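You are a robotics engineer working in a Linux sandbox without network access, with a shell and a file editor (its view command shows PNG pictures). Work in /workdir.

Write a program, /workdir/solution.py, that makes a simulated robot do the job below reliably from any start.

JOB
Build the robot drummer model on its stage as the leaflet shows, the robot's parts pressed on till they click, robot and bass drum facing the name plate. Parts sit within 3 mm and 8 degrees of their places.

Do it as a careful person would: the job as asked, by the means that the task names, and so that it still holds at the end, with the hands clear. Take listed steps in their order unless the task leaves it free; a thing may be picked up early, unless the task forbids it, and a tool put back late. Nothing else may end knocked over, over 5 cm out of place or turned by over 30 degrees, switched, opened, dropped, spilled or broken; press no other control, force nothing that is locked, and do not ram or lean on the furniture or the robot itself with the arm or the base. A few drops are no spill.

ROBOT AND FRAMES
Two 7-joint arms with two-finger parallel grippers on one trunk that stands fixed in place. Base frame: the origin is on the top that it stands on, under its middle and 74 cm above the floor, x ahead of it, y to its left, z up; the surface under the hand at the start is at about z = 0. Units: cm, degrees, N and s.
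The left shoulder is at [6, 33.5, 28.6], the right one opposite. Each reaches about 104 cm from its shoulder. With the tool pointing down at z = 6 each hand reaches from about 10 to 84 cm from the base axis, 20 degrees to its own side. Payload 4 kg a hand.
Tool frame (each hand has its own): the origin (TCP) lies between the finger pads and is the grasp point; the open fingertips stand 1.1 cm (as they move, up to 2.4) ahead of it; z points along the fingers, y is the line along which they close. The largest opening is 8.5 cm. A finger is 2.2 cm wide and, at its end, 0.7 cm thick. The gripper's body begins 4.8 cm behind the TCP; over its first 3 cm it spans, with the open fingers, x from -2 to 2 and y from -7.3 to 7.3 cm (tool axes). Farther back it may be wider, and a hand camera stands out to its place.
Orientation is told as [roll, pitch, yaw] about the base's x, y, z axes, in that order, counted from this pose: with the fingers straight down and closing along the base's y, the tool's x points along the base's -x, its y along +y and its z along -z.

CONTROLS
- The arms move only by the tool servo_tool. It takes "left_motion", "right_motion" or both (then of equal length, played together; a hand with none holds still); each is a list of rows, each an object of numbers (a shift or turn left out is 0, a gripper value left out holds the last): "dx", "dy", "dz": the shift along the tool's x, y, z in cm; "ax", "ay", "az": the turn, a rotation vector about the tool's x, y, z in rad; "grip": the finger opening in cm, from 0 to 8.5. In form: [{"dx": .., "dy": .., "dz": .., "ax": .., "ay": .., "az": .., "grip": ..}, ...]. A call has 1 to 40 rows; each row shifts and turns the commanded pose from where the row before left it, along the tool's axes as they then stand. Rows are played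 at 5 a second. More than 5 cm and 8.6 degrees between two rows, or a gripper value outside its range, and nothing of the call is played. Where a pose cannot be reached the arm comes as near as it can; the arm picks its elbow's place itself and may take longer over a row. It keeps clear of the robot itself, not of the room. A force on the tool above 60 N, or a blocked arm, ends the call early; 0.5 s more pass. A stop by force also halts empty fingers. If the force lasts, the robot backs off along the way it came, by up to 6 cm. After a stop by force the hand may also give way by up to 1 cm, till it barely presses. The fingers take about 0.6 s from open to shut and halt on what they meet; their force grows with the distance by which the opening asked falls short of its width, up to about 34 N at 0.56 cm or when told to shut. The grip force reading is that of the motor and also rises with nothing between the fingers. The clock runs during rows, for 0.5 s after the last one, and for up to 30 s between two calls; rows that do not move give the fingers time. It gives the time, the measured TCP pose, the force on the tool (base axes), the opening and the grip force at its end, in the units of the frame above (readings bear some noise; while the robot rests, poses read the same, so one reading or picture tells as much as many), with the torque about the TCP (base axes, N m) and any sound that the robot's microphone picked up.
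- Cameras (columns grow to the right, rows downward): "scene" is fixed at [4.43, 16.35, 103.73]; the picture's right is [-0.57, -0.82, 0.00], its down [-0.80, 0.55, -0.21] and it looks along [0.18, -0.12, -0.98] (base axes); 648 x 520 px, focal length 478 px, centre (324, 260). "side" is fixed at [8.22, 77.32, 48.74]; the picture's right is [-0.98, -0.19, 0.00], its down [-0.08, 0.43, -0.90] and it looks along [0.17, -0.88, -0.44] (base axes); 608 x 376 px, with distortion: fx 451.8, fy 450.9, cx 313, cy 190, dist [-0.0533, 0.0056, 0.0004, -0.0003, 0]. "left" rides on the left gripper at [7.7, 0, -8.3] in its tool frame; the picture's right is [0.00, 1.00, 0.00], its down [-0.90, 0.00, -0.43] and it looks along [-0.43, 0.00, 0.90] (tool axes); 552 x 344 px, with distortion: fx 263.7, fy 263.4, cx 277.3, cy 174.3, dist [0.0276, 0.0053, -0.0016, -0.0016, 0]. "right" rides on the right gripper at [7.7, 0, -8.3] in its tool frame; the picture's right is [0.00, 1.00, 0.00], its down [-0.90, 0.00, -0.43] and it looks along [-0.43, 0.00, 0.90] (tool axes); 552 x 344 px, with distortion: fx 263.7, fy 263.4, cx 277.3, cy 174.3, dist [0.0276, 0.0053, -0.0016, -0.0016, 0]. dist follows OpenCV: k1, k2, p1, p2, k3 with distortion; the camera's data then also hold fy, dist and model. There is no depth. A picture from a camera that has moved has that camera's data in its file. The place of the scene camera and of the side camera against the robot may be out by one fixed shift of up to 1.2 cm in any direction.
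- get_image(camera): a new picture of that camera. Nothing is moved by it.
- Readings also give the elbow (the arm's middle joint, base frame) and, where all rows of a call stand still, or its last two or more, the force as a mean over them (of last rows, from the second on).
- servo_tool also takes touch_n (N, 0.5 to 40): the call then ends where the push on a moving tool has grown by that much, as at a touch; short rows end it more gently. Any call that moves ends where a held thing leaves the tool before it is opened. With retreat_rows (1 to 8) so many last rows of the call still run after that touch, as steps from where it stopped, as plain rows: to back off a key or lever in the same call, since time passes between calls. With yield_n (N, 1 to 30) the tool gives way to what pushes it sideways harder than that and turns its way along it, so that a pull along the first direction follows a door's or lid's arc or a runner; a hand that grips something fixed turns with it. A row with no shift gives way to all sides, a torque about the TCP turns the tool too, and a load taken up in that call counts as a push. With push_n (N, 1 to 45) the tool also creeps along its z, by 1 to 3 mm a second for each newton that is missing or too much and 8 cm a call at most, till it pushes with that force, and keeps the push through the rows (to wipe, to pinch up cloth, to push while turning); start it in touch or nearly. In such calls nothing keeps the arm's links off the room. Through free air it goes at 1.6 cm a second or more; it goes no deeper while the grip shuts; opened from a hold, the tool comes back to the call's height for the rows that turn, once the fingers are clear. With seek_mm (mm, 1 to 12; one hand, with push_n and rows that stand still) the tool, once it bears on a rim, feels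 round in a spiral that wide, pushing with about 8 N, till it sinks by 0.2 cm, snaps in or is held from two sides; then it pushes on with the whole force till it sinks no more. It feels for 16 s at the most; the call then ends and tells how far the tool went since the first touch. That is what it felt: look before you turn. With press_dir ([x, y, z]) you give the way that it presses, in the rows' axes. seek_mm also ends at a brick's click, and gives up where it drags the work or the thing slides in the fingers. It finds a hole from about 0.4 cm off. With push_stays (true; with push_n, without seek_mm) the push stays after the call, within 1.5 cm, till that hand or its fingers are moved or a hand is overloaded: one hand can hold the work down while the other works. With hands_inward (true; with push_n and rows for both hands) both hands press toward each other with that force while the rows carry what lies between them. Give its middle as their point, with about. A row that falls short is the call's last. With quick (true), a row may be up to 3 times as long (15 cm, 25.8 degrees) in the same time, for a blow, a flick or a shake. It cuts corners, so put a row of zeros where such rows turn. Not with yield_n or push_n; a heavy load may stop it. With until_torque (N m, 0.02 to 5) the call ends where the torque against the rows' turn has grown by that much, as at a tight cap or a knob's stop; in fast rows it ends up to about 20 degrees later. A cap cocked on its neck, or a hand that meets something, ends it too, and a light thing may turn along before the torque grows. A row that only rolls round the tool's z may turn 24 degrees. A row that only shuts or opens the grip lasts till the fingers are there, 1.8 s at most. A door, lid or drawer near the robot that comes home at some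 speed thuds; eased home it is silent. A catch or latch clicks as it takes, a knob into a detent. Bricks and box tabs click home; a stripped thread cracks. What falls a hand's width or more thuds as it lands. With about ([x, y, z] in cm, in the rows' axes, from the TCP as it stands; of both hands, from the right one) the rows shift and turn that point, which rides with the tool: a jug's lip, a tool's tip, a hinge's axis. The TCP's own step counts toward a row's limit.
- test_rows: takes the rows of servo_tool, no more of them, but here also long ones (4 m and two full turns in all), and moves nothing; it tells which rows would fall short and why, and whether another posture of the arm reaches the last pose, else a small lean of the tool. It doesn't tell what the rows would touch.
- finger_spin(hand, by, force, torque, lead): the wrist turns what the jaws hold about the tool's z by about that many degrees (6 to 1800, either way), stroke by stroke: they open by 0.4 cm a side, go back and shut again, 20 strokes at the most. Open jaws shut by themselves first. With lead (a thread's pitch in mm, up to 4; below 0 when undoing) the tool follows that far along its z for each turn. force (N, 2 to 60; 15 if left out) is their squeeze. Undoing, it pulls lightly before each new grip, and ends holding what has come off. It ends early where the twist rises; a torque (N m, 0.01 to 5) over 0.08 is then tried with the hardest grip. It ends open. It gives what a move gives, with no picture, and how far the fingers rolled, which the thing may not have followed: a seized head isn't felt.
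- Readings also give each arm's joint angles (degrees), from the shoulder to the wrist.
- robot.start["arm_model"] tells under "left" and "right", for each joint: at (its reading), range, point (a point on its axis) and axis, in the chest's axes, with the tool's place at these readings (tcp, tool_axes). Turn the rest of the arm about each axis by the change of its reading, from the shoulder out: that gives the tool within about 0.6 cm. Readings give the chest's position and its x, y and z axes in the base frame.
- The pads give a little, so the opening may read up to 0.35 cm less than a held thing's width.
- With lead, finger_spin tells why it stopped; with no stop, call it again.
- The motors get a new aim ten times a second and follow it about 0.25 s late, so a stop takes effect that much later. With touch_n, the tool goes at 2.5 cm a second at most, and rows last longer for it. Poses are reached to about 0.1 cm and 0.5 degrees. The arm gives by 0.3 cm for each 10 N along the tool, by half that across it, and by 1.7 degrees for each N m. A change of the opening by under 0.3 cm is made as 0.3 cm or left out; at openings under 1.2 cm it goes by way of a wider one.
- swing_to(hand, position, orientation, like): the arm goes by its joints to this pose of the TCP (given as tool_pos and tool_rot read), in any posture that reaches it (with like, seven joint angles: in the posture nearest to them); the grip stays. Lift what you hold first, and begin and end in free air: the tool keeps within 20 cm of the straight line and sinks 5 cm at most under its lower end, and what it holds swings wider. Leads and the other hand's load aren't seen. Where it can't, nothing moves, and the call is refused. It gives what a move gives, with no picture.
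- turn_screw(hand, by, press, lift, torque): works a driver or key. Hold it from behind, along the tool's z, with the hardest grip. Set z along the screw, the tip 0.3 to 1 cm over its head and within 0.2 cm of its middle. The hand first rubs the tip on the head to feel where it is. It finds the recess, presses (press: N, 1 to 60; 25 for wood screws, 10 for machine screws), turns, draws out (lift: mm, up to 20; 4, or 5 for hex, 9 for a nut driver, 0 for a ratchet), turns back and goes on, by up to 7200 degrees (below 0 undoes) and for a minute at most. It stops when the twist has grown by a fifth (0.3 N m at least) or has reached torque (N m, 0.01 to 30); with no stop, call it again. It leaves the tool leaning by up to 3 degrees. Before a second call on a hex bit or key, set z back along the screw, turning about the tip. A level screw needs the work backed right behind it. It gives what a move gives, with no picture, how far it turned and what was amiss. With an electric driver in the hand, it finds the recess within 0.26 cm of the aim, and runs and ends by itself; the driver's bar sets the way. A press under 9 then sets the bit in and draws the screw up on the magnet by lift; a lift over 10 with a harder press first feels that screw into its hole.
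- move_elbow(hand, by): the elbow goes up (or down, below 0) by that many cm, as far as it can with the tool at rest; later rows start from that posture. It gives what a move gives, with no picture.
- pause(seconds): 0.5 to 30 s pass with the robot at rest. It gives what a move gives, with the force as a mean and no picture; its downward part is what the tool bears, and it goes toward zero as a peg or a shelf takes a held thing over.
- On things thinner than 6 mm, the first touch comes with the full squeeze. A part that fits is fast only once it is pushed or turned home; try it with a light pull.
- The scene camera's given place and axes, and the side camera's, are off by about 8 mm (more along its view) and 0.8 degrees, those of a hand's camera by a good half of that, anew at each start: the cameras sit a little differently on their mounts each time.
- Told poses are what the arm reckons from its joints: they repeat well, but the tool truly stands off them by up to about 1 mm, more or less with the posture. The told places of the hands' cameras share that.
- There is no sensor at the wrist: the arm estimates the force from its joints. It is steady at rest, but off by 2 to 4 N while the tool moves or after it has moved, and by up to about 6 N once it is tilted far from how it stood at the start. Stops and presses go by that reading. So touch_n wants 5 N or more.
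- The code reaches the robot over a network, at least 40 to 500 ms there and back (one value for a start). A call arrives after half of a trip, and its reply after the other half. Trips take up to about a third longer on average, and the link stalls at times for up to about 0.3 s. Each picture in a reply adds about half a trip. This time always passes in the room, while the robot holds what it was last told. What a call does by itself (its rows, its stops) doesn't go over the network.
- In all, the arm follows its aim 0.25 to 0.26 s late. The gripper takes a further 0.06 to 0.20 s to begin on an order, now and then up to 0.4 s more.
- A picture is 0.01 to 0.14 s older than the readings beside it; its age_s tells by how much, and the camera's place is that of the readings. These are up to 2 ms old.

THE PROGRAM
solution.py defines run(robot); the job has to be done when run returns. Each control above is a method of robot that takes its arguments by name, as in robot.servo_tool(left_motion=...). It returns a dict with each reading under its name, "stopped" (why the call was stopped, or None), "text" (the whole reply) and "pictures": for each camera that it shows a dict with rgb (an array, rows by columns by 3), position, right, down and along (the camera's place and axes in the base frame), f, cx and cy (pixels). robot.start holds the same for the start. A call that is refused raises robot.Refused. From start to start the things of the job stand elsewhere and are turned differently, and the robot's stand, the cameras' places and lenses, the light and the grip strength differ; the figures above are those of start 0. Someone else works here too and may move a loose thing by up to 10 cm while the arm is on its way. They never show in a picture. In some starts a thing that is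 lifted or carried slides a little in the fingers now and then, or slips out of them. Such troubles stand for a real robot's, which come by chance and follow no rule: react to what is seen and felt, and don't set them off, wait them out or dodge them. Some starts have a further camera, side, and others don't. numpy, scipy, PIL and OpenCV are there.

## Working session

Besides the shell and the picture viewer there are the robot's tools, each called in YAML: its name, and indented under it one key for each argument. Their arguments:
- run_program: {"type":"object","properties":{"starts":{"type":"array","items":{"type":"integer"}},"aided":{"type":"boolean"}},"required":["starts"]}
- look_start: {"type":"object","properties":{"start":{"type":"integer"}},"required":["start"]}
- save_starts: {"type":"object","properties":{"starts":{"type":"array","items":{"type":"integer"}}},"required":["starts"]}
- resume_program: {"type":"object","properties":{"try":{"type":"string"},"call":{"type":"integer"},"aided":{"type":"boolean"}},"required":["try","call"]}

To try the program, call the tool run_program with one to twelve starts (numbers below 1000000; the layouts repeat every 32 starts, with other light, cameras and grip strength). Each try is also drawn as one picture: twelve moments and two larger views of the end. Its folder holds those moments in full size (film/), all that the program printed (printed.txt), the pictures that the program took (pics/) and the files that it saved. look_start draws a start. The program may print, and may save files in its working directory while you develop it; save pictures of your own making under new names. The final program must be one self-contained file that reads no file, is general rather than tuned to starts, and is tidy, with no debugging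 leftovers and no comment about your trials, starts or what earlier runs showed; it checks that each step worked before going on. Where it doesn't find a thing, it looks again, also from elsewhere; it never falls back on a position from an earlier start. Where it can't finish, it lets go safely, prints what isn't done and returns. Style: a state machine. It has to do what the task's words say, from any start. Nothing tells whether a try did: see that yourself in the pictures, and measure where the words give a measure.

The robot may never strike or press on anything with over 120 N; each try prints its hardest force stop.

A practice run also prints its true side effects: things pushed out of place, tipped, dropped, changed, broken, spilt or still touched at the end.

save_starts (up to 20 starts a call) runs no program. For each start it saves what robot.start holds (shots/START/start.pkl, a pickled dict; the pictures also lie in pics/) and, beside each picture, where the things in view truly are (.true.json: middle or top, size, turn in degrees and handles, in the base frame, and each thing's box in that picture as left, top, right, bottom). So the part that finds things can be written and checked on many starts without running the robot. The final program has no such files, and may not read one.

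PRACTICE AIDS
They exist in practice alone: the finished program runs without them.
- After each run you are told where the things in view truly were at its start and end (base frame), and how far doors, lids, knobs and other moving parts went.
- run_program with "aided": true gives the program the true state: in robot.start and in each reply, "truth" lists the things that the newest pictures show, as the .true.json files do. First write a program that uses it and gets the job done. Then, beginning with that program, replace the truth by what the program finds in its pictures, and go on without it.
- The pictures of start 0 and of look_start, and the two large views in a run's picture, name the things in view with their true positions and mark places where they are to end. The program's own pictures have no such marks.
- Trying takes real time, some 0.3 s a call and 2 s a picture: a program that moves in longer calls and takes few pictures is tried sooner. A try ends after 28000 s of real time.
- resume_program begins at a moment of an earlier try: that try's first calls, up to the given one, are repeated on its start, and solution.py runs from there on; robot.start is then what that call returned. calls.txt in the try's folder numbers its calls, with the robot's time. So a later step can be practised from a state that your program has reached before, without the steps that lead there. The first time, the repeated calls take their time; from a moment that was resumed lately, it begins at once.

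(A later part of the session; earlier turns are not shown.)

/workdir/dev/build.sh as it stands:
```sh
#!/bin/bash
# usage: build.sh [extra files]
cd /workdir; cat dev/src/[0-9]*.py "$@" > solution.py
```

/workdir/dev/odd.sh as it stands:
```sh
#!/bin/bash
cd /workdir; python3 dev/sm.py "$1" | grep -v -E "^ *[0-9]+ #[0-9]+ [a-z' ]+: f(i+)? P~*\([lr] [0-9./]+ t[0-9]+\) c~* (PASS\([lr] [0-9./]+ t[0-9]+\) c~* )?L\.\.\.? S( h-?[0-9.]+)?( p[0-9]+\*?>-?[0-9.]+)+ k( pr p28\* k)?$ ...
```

```bash
cd /workdir; head -32 runs/036_start1156/log.txt | cut -c1-150; grep '!!' runs/036_start1156/log.txt; dev/odd.sh '035_*' | cut -c1-230
```

```text
 730 #0 FIND bass drum left
 754 #8    confirm bass drum True 0.17 True [ 39.86  20.57   2.91  55.73 -87.05 -87.09]
 754 #8 PICK bass drum left
 761 #11    refine True 0.31 [-0.01 -0.    0.01  0.03  0.22  0.03]
 767 #14    grip left at [39.86 20.58  2.91] g [0.   1.41 3.08] [ 0.   -0.87  0.5 ] w 5.60/5.45 tilt 30
 768 #15 CARRY bass drum left
 768 #16    load True 0.25 [-0.04  0.11 -0.06 -0.28 -0.09 -0.76]
 768 #16 PASS_ON bass drum left
 817 #29    load True 0.51 [-0.03 -0.59  0.09 -3.72 -0.29 -6.64]
 817 #29    refine True 0.52 [-0.03  0.   -0.02 -0.    0.29  0.05]
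 824 #32    grip right at [ 40.08 -14.75  13.11] g [0.   0.   6.07] [ 0.  0. -1.] w 4.00/4.00 tilt 82
 826 #34 CARRY bass drum right
 826 #35    load True 0.37 [-0.   -0.02 -0.07 -0.04 -0.42 -0.23]
 880 #48    watch [ 7.51 28.21 11.54] own [ 0.05  7.61 17.92]
 880 #48 LINE_UP bass drum right
 880 #50    load True 0.51 [-0.03 -0.1  -0.05  0.5  -0.14 -0.01]
 880 #50    measure 2 [0.71 0.5  0.71 0.5 ] stage [-0.02  0.02  0.  ] [ 0.05 -0.11  3.45 -0.19  0.1  -0.06]
 884 #54    load True 0.39 [ 0.03 -0.04 -0.03  0.36 -0.22  0.11]
 884 #54    measure 2 [0.72 0.46 0.72 0.46] stage [-0.03 -0.   -0.02] [-0.01 -0.04  1.25 -0.58 -0.1  -0.21]
 884 #54 SEAT bass drum right
 889 #56    stop right row 13 ( [32.15  2.52  8.67] [-0.2 -0.3  1.1] h 0.12
 890 #57    push (8,) {} [ 0.02  0.02 -0.04]  [-0.9 -1.8  8.4] h 0.08
 890 #59    load True 0.41 [-0.01  0.01 -0.02 -0.22 -0.02 -0.12]
 890 #59    measure 2 [0.74 0.5  0.74 0.5 ] stage [ 0.01 -0.    0.01] [ 0.01 -0.01  0.07  0.28 -0.29  0.2 ]
 895 #61 CHECK bass drum right
 895 #63    measure 2 [0.78 0.56 0.78 0.56] stage [ 0.02  0.   -0.01] [ 0.04 -0.    0.02 -0.01 -0.73 -0.02]
 895 #63 FIND large tom right
 912 #68    confirm large tom True 0.31 False [ 21.57  45.29   1.97  -9.4  122.27 125.07]
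 923 #73    confirm large tom True 0.42 True [ 21.64  45.29   1.99  -9.17 122.59 124.57]
 923 #73 PICK large tom right
 937 #77    refine True 0.45 [ 0.03 -0.03  0.   -0.44 -0.38  0.  ]
 943 #80    grip right at [21.62 45.29  1.95] g [-0.55  1.52  1.37] [ 0.3  -0.81  0.5 ] w 3.95/4.00 tilt 34
== 035_start1156
 677 #324 bass drum: f P(l 4.00/4.00 t1) c h4.27 !! the left arm was stopped: stopped in #334  fi P SHOVE fii P SHOVE fi P SHOVE fi P SHOVE fi P SHOVE fi P SHOVE fi P SHOVE fi P SHOVE fi P SHOVE fii P SHOVE fi P SHOVE
1285 #538 large cymstand: f P !! it is not where it was#542  fii P(r 2.73/2.80 t6) c PASS(l 1.20/1.20 t67) c L.. S h0.03 p8>0.02 k
== 035_start1158
 371 #156 left arm: f P(l 1.60/1.55 t8) c PASS h7.34 !! the left arm was stopped: stopped in #168  fi P(r 1.21/1.20 t1) c L.. S h0.22 p8>0.20 k pr p30* k
 734 #326 bass drum: f P(l 4.00/4.00 t10) c h10.67 !! the left arm was stopped: stopped in #335  fii P(l 4.00/4.00 t21) c L.. S h0.04 p8>0.02 k
 892 #404 small tom: f P(r 2.99/3.00 t1) c L.. S h0.87 p12>0.80 L.. S h0.87 p12>0.79 L.. S h0.85 p12>0.78 L.. S h-0.03 p8>-0.05 k
== 035_start1162
 747 #321 large tom: f P(l 4.01/4.00 t29) c h6.00 !! the left arm was stopped: stopped in #331  fiii P(l 3.91/4.00 t30) c L.. S h-0.00 p8>-0.04 k
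== 035_start1168
 169 #72 torso: f P !! it is not where it was#78  fii P(r 2.79/2.85 t10) c L.. S h0.12 p28*>0.00 k
 321 #130 right arm: f P(r 1.24/1.20 t10) c L.. S h0.79 L.. S h0.14 p8>0.06 k pr p28* k
 388 #177 left arm: f P(r-lean 1.67/1.55 t12) c PASS(l 1.21/1.20 t25) c L.. S h0.83 L.. S h0.09 p8>0.07 k pr p28* k
 737 #374 small tom: f P(r 3.01/3.00 t1) c L.. S h0.85 p12>0.81 L.. S h-0.06 p8>-0.08 k
 917 #476 large cym: f P(l 1.24/1.30 t16) c h17.74 !! the left arm was stopped: stopped in #489  fi P(r 1.27/1.30 t3) c L.. S h0.02 p8>0.01 k
== 035_start1169
 337 #155 left arm: f P !! it is not where it was#158  fii P(r 1.20/1.20 t10) c L.. S h0.10 p8>0.06 k pr p30* k
== 035_start1174
  92 #45 legs: f P !! it is not where it was#48  fi P(r 3.60/3.60 t10) c L.. S h0.15 p28*>0.03 k
 391 #178 left arm: f P(r 1.19/1.20 t20) c L.. S h0.77 L.. S h0.13 p8>0.07 k pr p28* k
```

```bash
cd /workdir && dev/build.sh; python3 dev/lint.py | grep -v "unused local"; wc solution.py; ls; ls tries 2>/dev/null | tail -5
```

```text
unused globals []
long []
  2112  13327 113271 solution.py
__pycache__
dev
pics
runs
shots
solution.py
start0
tmp
```

```bash
cd /workdir && sed -n 1,520p solution.py
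```

```text
"""Builds the robot drummer model on its stage.

The hand cameras find the parts by fitting solid models of them to the pictures. A state machine takes
the parts in the leaflet's order: it picks each up, passes it to the other hand if it lies awkwardly,
lines it up over its peg, seats it and checks the result. Units are cm, N and s; poses are 4 x 4 matrices.
"""
import contextlib
import enum
import functools
import itertools

import cv2
import numpy as np
from scipy import ndimage
from scipy.spatial import ConvexHull
from scipy.spatial.transform import Rotation

# ---------------------------------------------------------------------------------------------- poses

EYE = np.eye(4)
X, Y, Z = np.eye(3)
inverse = np.linalg.inv


class Setback(Exception):
    """A step did not come off as planned."""


def length(vectors):
    return np.linalg.norm(vectors, axis=-1)


def unit(vectors):
    return np.asarray(vectors, float) / np.maximum(length(vectors), 1e-9)[..., None]


def pose(position=(0, 0, 0), rotation=np.eye(3)):
    """A pose, or a stack of poses, from positions and rotation matrices."""
    result = np.zeros(np.broadcast_shapes(np.shape(position)[:-1], np.shape(rotation)[:-2]) + (4, 4))
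    result[..., :3, :3], result[..., :3, 3], result[..., 3, 3] = rotation, position, 1
    return result


def shift(x=0, y=0, z=0):
    return pose((x, y, z))


def spin(vectors):
    """Rotation matrices for rotation vectors in radians."""
    return Rotation.from_rotvec(np.reshape(vectors, (-1, 3))).as_matrix().reshape(np.shape(vectors) + (3,))


def turn(axis, degrees):
    return pose(rotation=spin(np.multiply.outer(np.radians(degrees), axis)))


def from_motion(motion):
    """The pose for a shift and a rotation vector, six numbers in all."""
    return pose(motion[..., :3], spin(motion[..., 3:]))


def to_motion(frame):
    return np.concatenate([frame[..., :3, 3], Rotation.from_matrix(frame[..., :3, :3]).as_rotvec()], -1)


def axes(z, x_hint):
    """The rotation with this z axis whose x axis is nearest to the hint."""
    z = unit(z)
    y = unit(np.cross(z, x_hint))
    return np.stack(np.broadcast_arrays(np.cross(y, z), y, z), -1)


def carry(frames, points):
    """The points (n x 3) as moved by a pose or by each pose of a stack."""
    return points @ np.swapaxes(frames[..., :3, :3], -1, -2) + frames[..., None, :3, 3]


def angle(a, b):
    """Degrees between unit vectors."""
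    return np.degrees(np.arccos(np.clip(np.sum(a * b, -1), -1, 1)))


def all_round(count):
    """Evenly spread directions."""
    z = (2 * np.arange(count) + 1) / count - 1
    azimuth = np.arange(count) * np.pi * (3 - 5 ** 0.5)
    return np.c_[np.sqrt(1 - z * z) * np.cos(azimuth), np.sqrt(1 - z * z) * np.sin(azimuth), z]


# --------------------------------------------------------------------------------------------- solids

GREEN, BROWN, BLUE, RED, YELLOW, CREAM, GREY, DARK, STEEL, SHINE, PANEL = range(11)
PIXEL = 1 / 264  # about the angle that a hand camera's pixel spans
SIGHT_LINES = all_round(200)
CUBE_TURNS = pose(rotation=Rotation.create_group('O').as_matrix())


class Piece:
    """A convex solid of one colour: the hull of its points, and a coarser hull for distances and rays."""

    def __init__(self, colour, points, corners=None):
        self.colour = colour
        self.points = np.asarray(points, float)
        self.corners = self.points if corners is None else np.asarray(corners, float)
        normals = unit(np.unique(ConvexHull(self.corners).equations[:, :3].round(4) + 0.0, axis=0))
        self.planes = np.c_[normals, -(self.points @ normals.T).max(0)]
        self.face_axes = axes(-normals, (0.6, 0.64, 0.48))


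def block(colour, x, y, z, rounding=0.0, place=EYE):
    """A box between the given bounds."""
    corners = np.array(list(itertools.product(x, y, z)), float)
    points = corners
    if rounding:
        bulge = unit([c for c in itertools.product(range(4), repeat=3) if sum(c) == 3]) - 1
        points = (corners[:, None] + np.sign(corners - corners.mean(0))[:, None] * rounding * bulge).reshape(-1, 3)
    return Piece(colour, carry(place, points), carry(place, corners))


def rod(colour, start, end, radius, end_radius=None):
    """A cylinder or a cone between two points."""
    a = np.arange(36) * np.pi / 18
    ring = np.c_[np.cos(a), np.sin(a)] @ axes(np.subtract(end, start), (0.6, 0.64, 0.48))[:, :2].T
    points = np.vstack([start + radius * ring, end + (end_radius or radius) * ring])
    return Piece(colour, points, points[::3])


def disc(colour, radius, z, top_radius=None, at=(0, 0)):
    """An upright cylinder or cone between two heights."""
    return rod(colour, (*at, z[0]), (*at, z[1]), radius, top_radius)


def mirrored(*pieces, flip=(-1, 1, 1)):
    return [*pieces, *(Piece(p.colour, p.points * flip, p.corners * flip) for p in pieces)]


class Shape:
    """A union of pieces."""

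    def __init__(self, *pieces):
        self.pieces = pieces
        self.colours = np.array([p.colour for p in pieces])
        self.planes = np.vstack([p.planes for p in pieces]).astype(np.float32)
        bounds = np.cumsum([0] + [len(p.planes) for p in pieces])
        self.spans = [slice(a, b) for a, b in zip(bounds, bounds[1:])]
        self.corners = np.vstack([p.corners for p in pieces])
        self.centre = (self.corners.min(0) + self.corners.max(0)) / 2
        self.radius = length(self.corners - self.centre).max()

    def distances(self, points):
        """The least distance from each piece to each point (pieces x points), below zero inside."""
        heights = self.planes[:, :3] @ np.float32(points).reshape(-1, 3).T
        heights += self.planes[:, 3:]
        return np.array([heights[span].max(0) for span in self.spans])

    def distance(self, points):
        flat = points.reshape(-1, 3)
        chunks = [self.distances(flat[i:i + 4000]).min(0) for i in range(0, max(len(flat), 1), 4000)]
        return np.concatenate(chunks).reshape(points.shape[:-1])

    def hits(self, origins, rays, margin=0.0):
        """How far along each ray each piece, grown by the margin, begins (pieces x rays); inf for a miss."""
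        heights = self.planes[:, :3] @ np.float32(origins).reshape(-1, 3).T + self.planes[:, 3:] - margin
        slopes = self.planes[:, :3] @ np.float32(rays).T + 1e-9
        reach = -heights / slopes
        ins, outs = np.where(slopes < 0, reach, -np.inf), np.where(slopes < 0, np.inf, reach)
        enter = np.array([ins[span].max(0) for span in self.spans])
        leave = np.array([outs[span].min(0) for span in self.spans])
        return np.where((enter < leave) & (enter > 0), enter, np.inf)

    def contour(self, eye):
        """Points on the edges that an eye sees: places, outward normals, their pieces and the colours beside them."""
        points, tangents, owners = [np.zeros((0, 3))], [np.zeros((0, 3))], [np.zeros(0, int)]
        for index, piece in enumerate(self.pieces):
            heights = piece.planes @ np.r_[eye, 1]
            if heights.max() < 0.5:
                continue
            local = (piece.points - eye) @ piece.face_axes[heights.argmax()]
            ring = piece.points[cv2.convexHull(np.float32(local[:, :2] / local[:, 2:]), returnPoints=False)[:, 0]]
            sides = np.roll(ring, -1, 0) - ring
            sight = ring + sides / 2 - eye
            spans = length(np.cross(sides, sight)) / length(sight) ** 2 / PIXEL
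            ends = np.cumsum(spans)
            marks = np.arange(1.3, ends[-1], max(2.5, ends[-1] / 240))
            side = np.searchsorted(ends, marks)
            points.append(ring[side] + sides[side] * (1 - (ends[side] - marks) / spans[side])[:, None])
            tangents.append(sides[side])
            owners.append(np.full(len(side), index))
        points, tangents, owners = (np.concatenate(values) for values in (points, tangents, owners))
        reach, rays = length(points - eye), unit(points - eye)
        normals = unit(np.cross(tangents, rays))
        front, beside = (self.hits(eye, rays + pixels * PIXEL * normals) for pixels in (0, 1.5))
        front[owners, np.arange(len(owners))] = beside[owners, np.arange(len(owners))] = np.inf
        outside = np.where(np.isfinite(beside.min(0)), self.colours[beside.argmin(0)], -1)
        keep = (front.min(0) > reach - 0.06) & (self.colours[owners] != outside)
        return points[keep], normals[keep], owners[keep], outside[keep]

    def sketches(self):
        """For each of the lines of sight: short strokes along the contour, as pairs of points, and its length."""
        strokes, lengths = [], []
        for line in SIGHT_LINES:
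            points, normals = self.contour(self.centre + 25 * line)[:2]
            chosen = np.int32(np.arange(48) * 0.618034 % 1 * len(points))
            strokes.append(np.stack([points[chosen], points[chosen] + 0.2 * np.cross(normals[chosen], line)], 1))
            lengths.append(len(points) * 2.5 * PIXEL * 25)
        return np.float32(strokes), np.float32(lengths)

    def skin(self):
        """Points spread evenly over the outside: places, normals, piece numbers and the area of each."""
        hulls = [ConvexHull(p.points) for p in self.pieces]
        faces = np.vstack([h.points[h.simplices] for h in hulls])
        normals = np.vstack([h.equations[:, :3] for h in hulls])
        owners = np.repeat(np.arange(len(hulls)), [len(h.simplices) for h in hulls])
        areas = np.cumsum(length(np.cross(faces[:, 1] - faces[:, 0], faces[:, 2] - faces[:, 0])) / 2)
        count = 3000
        chosen = np.searchsorted(areas, (np.arange(count) + 0.5) * areas[-1] / count)
        points = np.einsum('ij,ijk->ik', np.random.default_rng(0).dirichlet(np.ones(3), count), faces[chosen])
        lifted = points + 0.06 * normals[chosen]
        is_on_top = self.hits(lifted, -normals[chosen]).argmin(0) == owners[chosen]
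        outside = np.flatnonzero((self.distance(lifted) > 0) & is_on_top)
        kept, apart = [outside[0]], np.inf
        while len(kept) < 260:
            apart = np.minimum(apart, length(points[outside] - points[kept[-1]]))
            kept.append(outside[apart.argmax()])
        return points[kept], normals[chosen[kept]], owners[chosen[kept]], areas[-1] * len(outside) / count / len(kept)

    def exposure(self):
        """The area that each point of the skin shows to each of the lines of sight."""
        points, normals, _, area = self.skin
        is_bare = [self.hits(points + 20 * line, -line[None]).min(0) > 19.9 for line in SIGHT_LINES]
        return np.float32(area * np.maximum(SIGHT_LINES @ normals.T, 0) * is_bare)

    def probes(self):
        """The points that stand for the shape in checks for collisions."""
        tips = [p.points[np.unique((p.points @ all_round(14).T).argmax(0))] for p in self.pieces]
        tips = np.vstack(tips)
        return np.vstack([self.skin[0][:140], tips[self.distance(tips) > -0.05]]).astype(np.float32)

    def tips(self):
        """The outermost points."""
        points = np.vstack([p.points for p in self.pieces])
        return np.float32(points[np.unique((points @ all_round(70).T).argmax(0))])

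    def gap(self, other, frames):
        """The room between this shape and another at each of its poses in this shape's frame."""
        gaps = self.distance(carry(frames, other.centre[None]))[:, 0] - other.radius
        near = gaps < 3
        if near.any():
            gaps[near] = self.distance(carry(np.float32(frames[near]), other.probes)).min(1)
        return gaps


def gap_between(shape, frames, other, other_frames):
    """The room between two shapes; the finer one is probed against the coarser one."""
    if shape.radius < other.radius:
        return other.gap(shape, inverse(other_frames) @ frames)
    return shape.gap(other, inverse(frames) @ other_frames)


# --------------------------------------------------------------------------------------------- models

OPEN = 8.5
SPARE = 1.5  # how much wider than a part the fingers open to take it


def fingertip_reach(width):
    """How far the fingertips stand ahead of the TCP at this opening."""
    return np.sqrt(5.75 ** 2 - (width / 2 - 0.57) ** 2) - 3.3


def gripper(width):
    return gripper_shape(round(min(float(width), OPEN), 1))


@functools.cache
def gripper_shape(width):
    def prism(half, *outline):
        return Piece(DARK, [(x, y, z) for x in (-half, half) for y, z in outline])

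    y, z, shut = width / 2, fingertip_reach(width), 1 - width / OPEN
    knuckle = (6.8 - 0.65 * shut ** 2, -8.7 + 2.5 * shut)
    finger = (block(DARK, (-1.1, 1.1), (y, y + 0.8), (z - 3.75, z)),
              prism(0.8, (y + 0.7, z - 0.5), (y + 1.3, z - 0.9), (y + 1.4, z - 4), (y + 0.7, z - 4)),
              prism(1.35, (y + 0.2, z - 3.8), (y + 1.4, z - 3.1), (y + 3.1, z - 4.7), (y + 3.1, z - 5.6),
                    (y + 0.2, z - 5)),
              prism(1.95, (y + 0.15, z - 4.1), (y + 1.2, z - 3.8), (y + 1.5, z - 4.7), (2.2, -8), (0.7, -7.6)),
              prism(1.3, (y + 3.15, z - 5), knuckle, (knuckle[0] - 0.3, knuckle[1] - 0.7), (3, -9.2), (y + 1, z - 5)))
    return Shape(*mirrored(*finger, flip=(1, -1, 1)),
                 block(DARK, (-2, 2), (-3.7, 3.7), (-8, -6.3)),
                 disc(DARK, 3.9, (-16, -7.8)),
                 block(DARK, (-5.4, -3), (-1.5, 1.5), (-12.5, -8.5)),
                 block(DARK, (3, 9.8), (-2, 2), (-12.5, -7.6)),
                 block(GREY, (0, 7.5), (-4.6, 4.6), (-18, -14.5)))


def drum(radius, bottom, top, *foot):
    return Shape(disc(RED, radius - 0.09, (bottom + 0.24, top - 0.2)),
                 disc(STEEL, radius, (bottom, bottom + 0.24)),
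                 disc(STEEL, radius, (top - 0.2, top)),
                 disc(RED, radius - 0.12, (bottom - 0.002, bottom)),
                 disc(SHINE, radius, (top, top + 0.002)),
                 disc(CREAM, radius - 0.11, (top + 0.002, top + 0.004)), *foot)


def pedestal(radius):
    return disc(STEEL, radius, (0, 1.1)), disc(SHINE, radius, (1.1, 1.102))


def cymbal(radius):
    return Shape(disc(YELLOW, radius, (0.08, 0.35), 1.04),
                 disc(YELLOW, 1.04, (0.35, 0.8), 0.65),
                 disc(YELLOW, 0.65, (0.8, 1.6)))


def hoop(colour, radius, y):
    return rod(colour, (0, y[0], 3.9), (0, y[1], 3.9), radius)


def square_peg(x, y, z):
    return block(STEEL, (x - 0.25, x + 0.25), (y - 0.25, y + 0.25), (z, z + PEG))


def round_peg(x, y, z):
    return disc(STEEL, 0.24, (z, z + PEG), at=(x, y))


# A part's origin is the mouth of its socket, its z is up and its front faces -y.
PEG = 0.9
LEGS = Shape(block(BLUE, (-1.8, 1.8), (-1.2, 1.2), (3.4, 4.6), 0.22),
             square_peg(0, 0, 4.6),
             block(DARK, (-1.2, 1.2), (-1.2, 1.2), (0, 1.2), 0.15),
             disc(DARK, 1.7, (2.8, 3.45)),
             disc(STEEL, 0.4, (1.2, 2.8)),
             *mirrored(block(BLUE, (0.55, 1.75), (-3.6, -1.2), (3.4, 4.5), 0.27),
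                       block(STEEL, (0.65, 1.55), (-3.57, -2.6), (0.7, 3.5), 0.2),
                       block(YELLOW, (0.45, 1.85), (-4.6, -2.4), (0, 0.8), 0.24)))
TORSO = Shape(block(BLUE, (-2, 2), (-1.4, 1.4), (0, 4), 0.32),
              block(PANEL, (-1.3, 1.3), (-1.43, -1.4), (1.2, 3.1)),
              disc(DARK, 0.8, (4, 4.4)),
              square_peg(0, 0, 4.4),
              *mirrored(block(DARK, (2, 3.9), (-0.7, 0.7), (2, 2.4), 0.08), square_peg(3.2, 0, 2.4)))
ARM = Shape(block(BLUE, (-0.75, 0.75), (-0.75, 0.75), (0, 1.55), 0.26),
            block(STEEL, (-0.45, 0.45), (-2.2, -0.75), (0, 1.05), 0.2),
            block(BLUE, (-0.6, 0.6), (-3.4, -2.2), (0, 1.25), 0.28),
            block(YELLOW, (-0.5, 0.5), (-4.28, -3.4), (0, 1.18), 0.27),
            rod(BROWN, (0, -3.85, 0.85), (0, -5.8, 2.8), 0.15))
HEAD = Shape(block(BLUE, (-1.4, 1.4), (-1.3, 1.3), (0, 2.45), 0.31),
             block(PANEL, (-1.1, 1.1), (-1.33, -1.3), (0.4, 1.9)),
             *mirrored(rod(DARK, (1.4, 0, 1.2), (1.88, 0, 1.2), 0.79),
                       rod(YELLOW, (0.55, -1.33, 1.35), (0.55, -1.36, 1.35), 0.3),
                       rod(DARK, (1.76, 0, 1.7), (1.55, 0, 2.46), 0.15),
                       rod(DARK, (1.55, 0, 2.46), (0.87, 0, 2.8), 0.15),
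                       rod(DARK, (0.87, 0, 2.8), (0, 0, 2.89), 0.15)))
SNARE = drum(2.2, 3.6, 4.88, *pedestal(1.5), disc(STEEL, 0.24, (1.1, 3.6)))
FLOOR_TOM = drum(2.3, 1.2, 5.2, disc(STEEL, 1.5, (0, 1.2)))
LARGE_TOM = drum(2, 1.1, 3.5, disc(STEEL, 1, (0, 1.1)))
SMALL_TOM = drum(1.5, 1.1, 2.7, disc(STEEL, 1, (0, 1.1)))
BASS = Shape(block(DARK, (-2, 2), (-1.8, 1.8), (0, 1.1), 0.17),
             hoop(RED, 2.7, (-1.73, 1.73)), hoop(RED, 2.68, (2, 2.002)),
             hoop(STEEL, 2.78, (-2, -1.73)), hoop(STEEL, 2.78, (1.73, 2)),
             hoop(CREAM, 2.68, (-2.002, -2)), hoop(DARK, 1.17, (-2.004, -2.002)), hoop(YELLOW, 0.39, (-2.006, -2.004)),
             disc(STEEL, 0.25, (6.6, 7.4)),
             block(STEEL, (-3.2, 3.2), (-0.55, 0.55), (7.4, 7.8)),
             *mirrored(round_peg(2.6, 0, 7.8)))
STAND = Shape(*pedestal(1.39), disc(STEEL, 0.24, (1.1, 10.75)),
              disc(DARK, 0.58, (4.5, 6.5)), disc(DARK, 0.7, (9.4, 9.9)))
STAGE_MARKS = Shape(block(YELLOW, (-3.55, 3.55), (-9.51, -9.5), (0.25, 1.25)),
                    square_peg(0, 5.8, 1.6), square_peg(0, -5.2, 1.6),
                    *mirrored(round_peg(6.6, 2.8, 1.6), round_peg(9.8, -5.2, 1.6)))
STAGE_SLAB = Shape(block(DARK, (-12.5, 12.5), (-9.5, 9.5), (0, 1.6), 0.45))
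STAGE_FLOOR = Shape(*STAGE_SLAB.pieces,
                    block(BROWN, (-11.8, 11.8), (-8.8, 8.8), (1.6, 1.602)),
                    *mirrored(block(CREAM, (10.89, 11.11), (-8.11, 8.11), (1.602, 1.604))),
                    *mirrored(block(CREAM, (-11.11, 11.11), (7.89, 8.11), (1.602, 1.604)), flip=(1, -1, 1)))
STAGE = Shape(*STAGE_FLOOR.pieces, *STAGE_MARKS.pieces)
BOARD_TOP = 0.9
BOARD = Shape(block(GREEN, (-15.5, 15.5), (-39, 39), (0, BOARD_TOP)), block(GREY, (-60, 60), (-90, 90), (-4, 0)))
# Counted from the leaflet's foot and the board's middle line: the wall, the things at the table's ends, the rack.
FURNITURE = Shape(block(GREY, (20, 26), (-90, 90), (0, 90)),
                  block(CREAM, (-33, 0), (47.6, 80), (0, 9.2)), block(CREAM, (-34.5, 19), (-85, -47.6), (0, 4)))
RACK = Shape(Piece(BROWN, block(BROWN, (-14.7, 20), (-55, 55), (66.8, 100), 0.1).points))
LEAFLET_PLANE = turn(Y, -62.5)
LEAFLET, LEAFLET_FACE = (Shape(block(CREAM, (0, 29.7), (-21, 21), (-depth, 0), place=LEAFLET_PLANE))
                         for depth in (4, 0.05))
TRUNK = Shape(disc(GREY, 4.8, (0, 9)), block(DARK, (-10, 6.5), (-3, 3), (9, 13.5)),
              rod(DARK, (0, 0, 10), (-6, 0, 90), 3),
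              *mirrored(disc(GREY, 4.8, (0, 33), at=(6, 33.3)), flip=(1, -1, 1)))


# ------------------------------------------------------------------------------------------------ kit

SEEN = 0.22  # the share of its edges that shows a thing to be there
# The shifts of the tool in spite of which a good grasp still catches the part.
AIMING_ERRORS = [EYE, *(pose(size * way) for size in (0.12, 0.25) for way in (-Z, X, -X))]


class Kind:
    """A sort of part: its shape, the colours that give it away and the places where it can be gripped.

    A grip is a point, the line along which the fingers close, the width there and a cost. The robot's parts
    click, and have a crown: the height of the spot over the socket that can be pressed. Chrome blurs edges,
    so a smaller share of them counts as seen on parts that have much of it.
    """

    def __init__(self, shape, key, grips, is_round=False, crown=None, seen=SEEN):
        self.shape, self.key, self.grips = shape, key, grips
        self.is_round, self.crown, self.seen = is_round, crown, seen
        self.spins = turn(Z, np.arange(0, 360, 20) if is_round else [0])

    def guess(self, frame, shifts, leans, parent=None, start=None):
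        return Guess(frame, shifts, (leans, leans, 0.1 if self.is_round else max(leans, 2.5)), parent, start)

    def alike(self, frame, other, degrees=30):
        """Whether two poses show the part turned the same way."""
        return (angle(frame[:3, :3].T, other[:3, :3].T)[2 * self.is_round:] < degrees).all()

    def keyed(self):
        """The points of the skin that have the key colours."""
        points, _, owners, _ = self.shape.skin
        return points[np.isin(self.shape.colours[owners], self.key)]

    def twins(self):
        """The turns about its main body that may leave a part looking much the same."""
        heart = (self.keyed.min(0) + self.keyed.max(0)) / 2
        turns = turn(X, [0, 90, 180]) if self.is_round else CUBE_TURNS
        return pose(heart) @ turns @ pose(-heart)

    def grasps(self):
        """The tool poses, in the part's frame, from which the fingers can close on it; their widths and costs."""
        found = []
        bites = (1.3, 0.8, 0.4, 0.1) if self.is_round else (1.3, 0.8, 0.4, 0.1, -0.2)
        for (centre, across, width, cost), bite in itertools.product(self.grips, bites):
            first = axes(X if across is Z else -Z, np.cross(across, X if across is Z else -Z))
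            tools = pose(centre) @ turn(across, np.arange(0, 181, 15) if self.is_round else np.arange(0, 360, 10))
            tools = (tools @ pose(rotation=first) @ shift(z=bite - fingertip_reach(width)))[:, None] @ turn(Z, [0, 180])
            tools = tools.reshape(-1, 4, 4)
            for spare, back, need in ((0.3, 0, 0.04), *((SPARE, back, 0.2) for back in (0, 1.5, 3, 5))):
                tools = tools[gripper(width + spare).gap(self.shape, inverse(tools @ shift(z=-back))) > need]
            misses = [gripper(width - 0.3).gap(self.shape, inverse(tools @ error)) > -0.1 for error in AIMING_ERRORS]
            found += [(tool, width, cost + 0.7 / (bite + 0.35) + 2 * sum(missed))
                      for tool, missed in zip(tools, np.transpose(misses)) if not missed[0]]
        return tuple(np.array(column) for column in zip(*found))


class Thing:
    """Something in the room, with its pose if that is known, and the berth that the hands give it."""

    def __init__(self, name, shape, place=None, berth=0.15):
        self.name, self.shape, self.pose, self.berth = name, shape, place, berth

    @property
    def centre(self):
        return carry(self.pose, self.shape.centre[None])[0]


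class Part(Thing):
    """A part of the model, its seat on its parent, and how far it has got."""

    def __init__(self, name, kind, parent, seat):
        super().__init__(name, kind.shape)
        self.kind, self.parent, self.offset = kind, parent, shift(*seat)
        self.pictures = []  # those that show it where it now lies
        self.certain = False  # whether they leave no doubt which way round it lies
        self.seated = self.clicked = self.done = False
        self.tries = self.fumbles = 0

    @property
    def seat(self):
        """Where the part belongs; a round part keeps the turn that it has."""
        seat = self.parent.pose @ self.offset
        if self.kind.is_round and self.pose is not None:
            heading = np.cross(self.pose[:3, 1], self.pose[:3, 2] + 1.01 * seat[:3, 2])
            return pose(seat[:3, 3], axes(seat[:3, 2], heading))
        return seat

    @property
    def misfit(self):
        """How far the part is from its seat: sideways and upward in cm, and in degrees."""
        error = to_motion(inverse(self.seat) @ self.pose)
        return length(error[:2]), error[2], np.degrees(length(error[3:]))

    @property
    def in_place(self):
        """Whether its middle is where it belongs; a part that is still to be pressed home may stand a little proud."""
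        *sideways, height = carry(inverse(self.seat), self.centre[None])[0] - self.shape.centre
        proud = 0.5 if self.kind.crown and not self.clicked else 0
        return length([*sideways, max(height - proud, -height, 0)]) < 0.3 and self.misfit[2] < 7

    def crosses(self, twin):
        """Whether this part and one of the same kind would pass each other on the ways to their seats."""
        return (self.centre - twin.centre)[1] * (self.seat - twin.seat)[1, 3] < 0

    def trade(self, twin):
        """Swaps places with a part of the same kind."""
        for name in ('pose', 'pictures', 'certain'):
            mine = getattr(self, name)
            setattr(self, name, getattr(twin, name))
            setattr(twin, name, mine)


def drum_kind(shape, radius, bottom, top, foot):
    grips = [((0, 0, (bottom + top) / 2), X, 2 * radius, 0), ((0, 0, top - 0.5), X, 2 * radius, 0.5),
             ((0, 0, -0.2), X, 2 * foot, 1)]
    return Kind(shape, (RED, CREAM), grips, is_round=True, seen=0.2)


def cymbal_kind(radius):
    return Kind(cymbal(radius), (YELLOW,), [((0, 0, 1.25), X, 1.3, 0), ((0, 0, 0.1), X, 2 * radius, 8)], is_round=True)


LEGS_KIND = Kind(LEGS, (BLUE,), [((0, 0, 4), X, 3.6, 0), ((0, -2.4, 3.95), X, 3.5, 3), ((0, 0, 0.6), X, 2.4, 4),
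                                 ((0, -1.2, 3.95), Y, 4.8, 3), ((0, -2.9, 2.25), Z, 4.5, 3)], crown=5.5)
```

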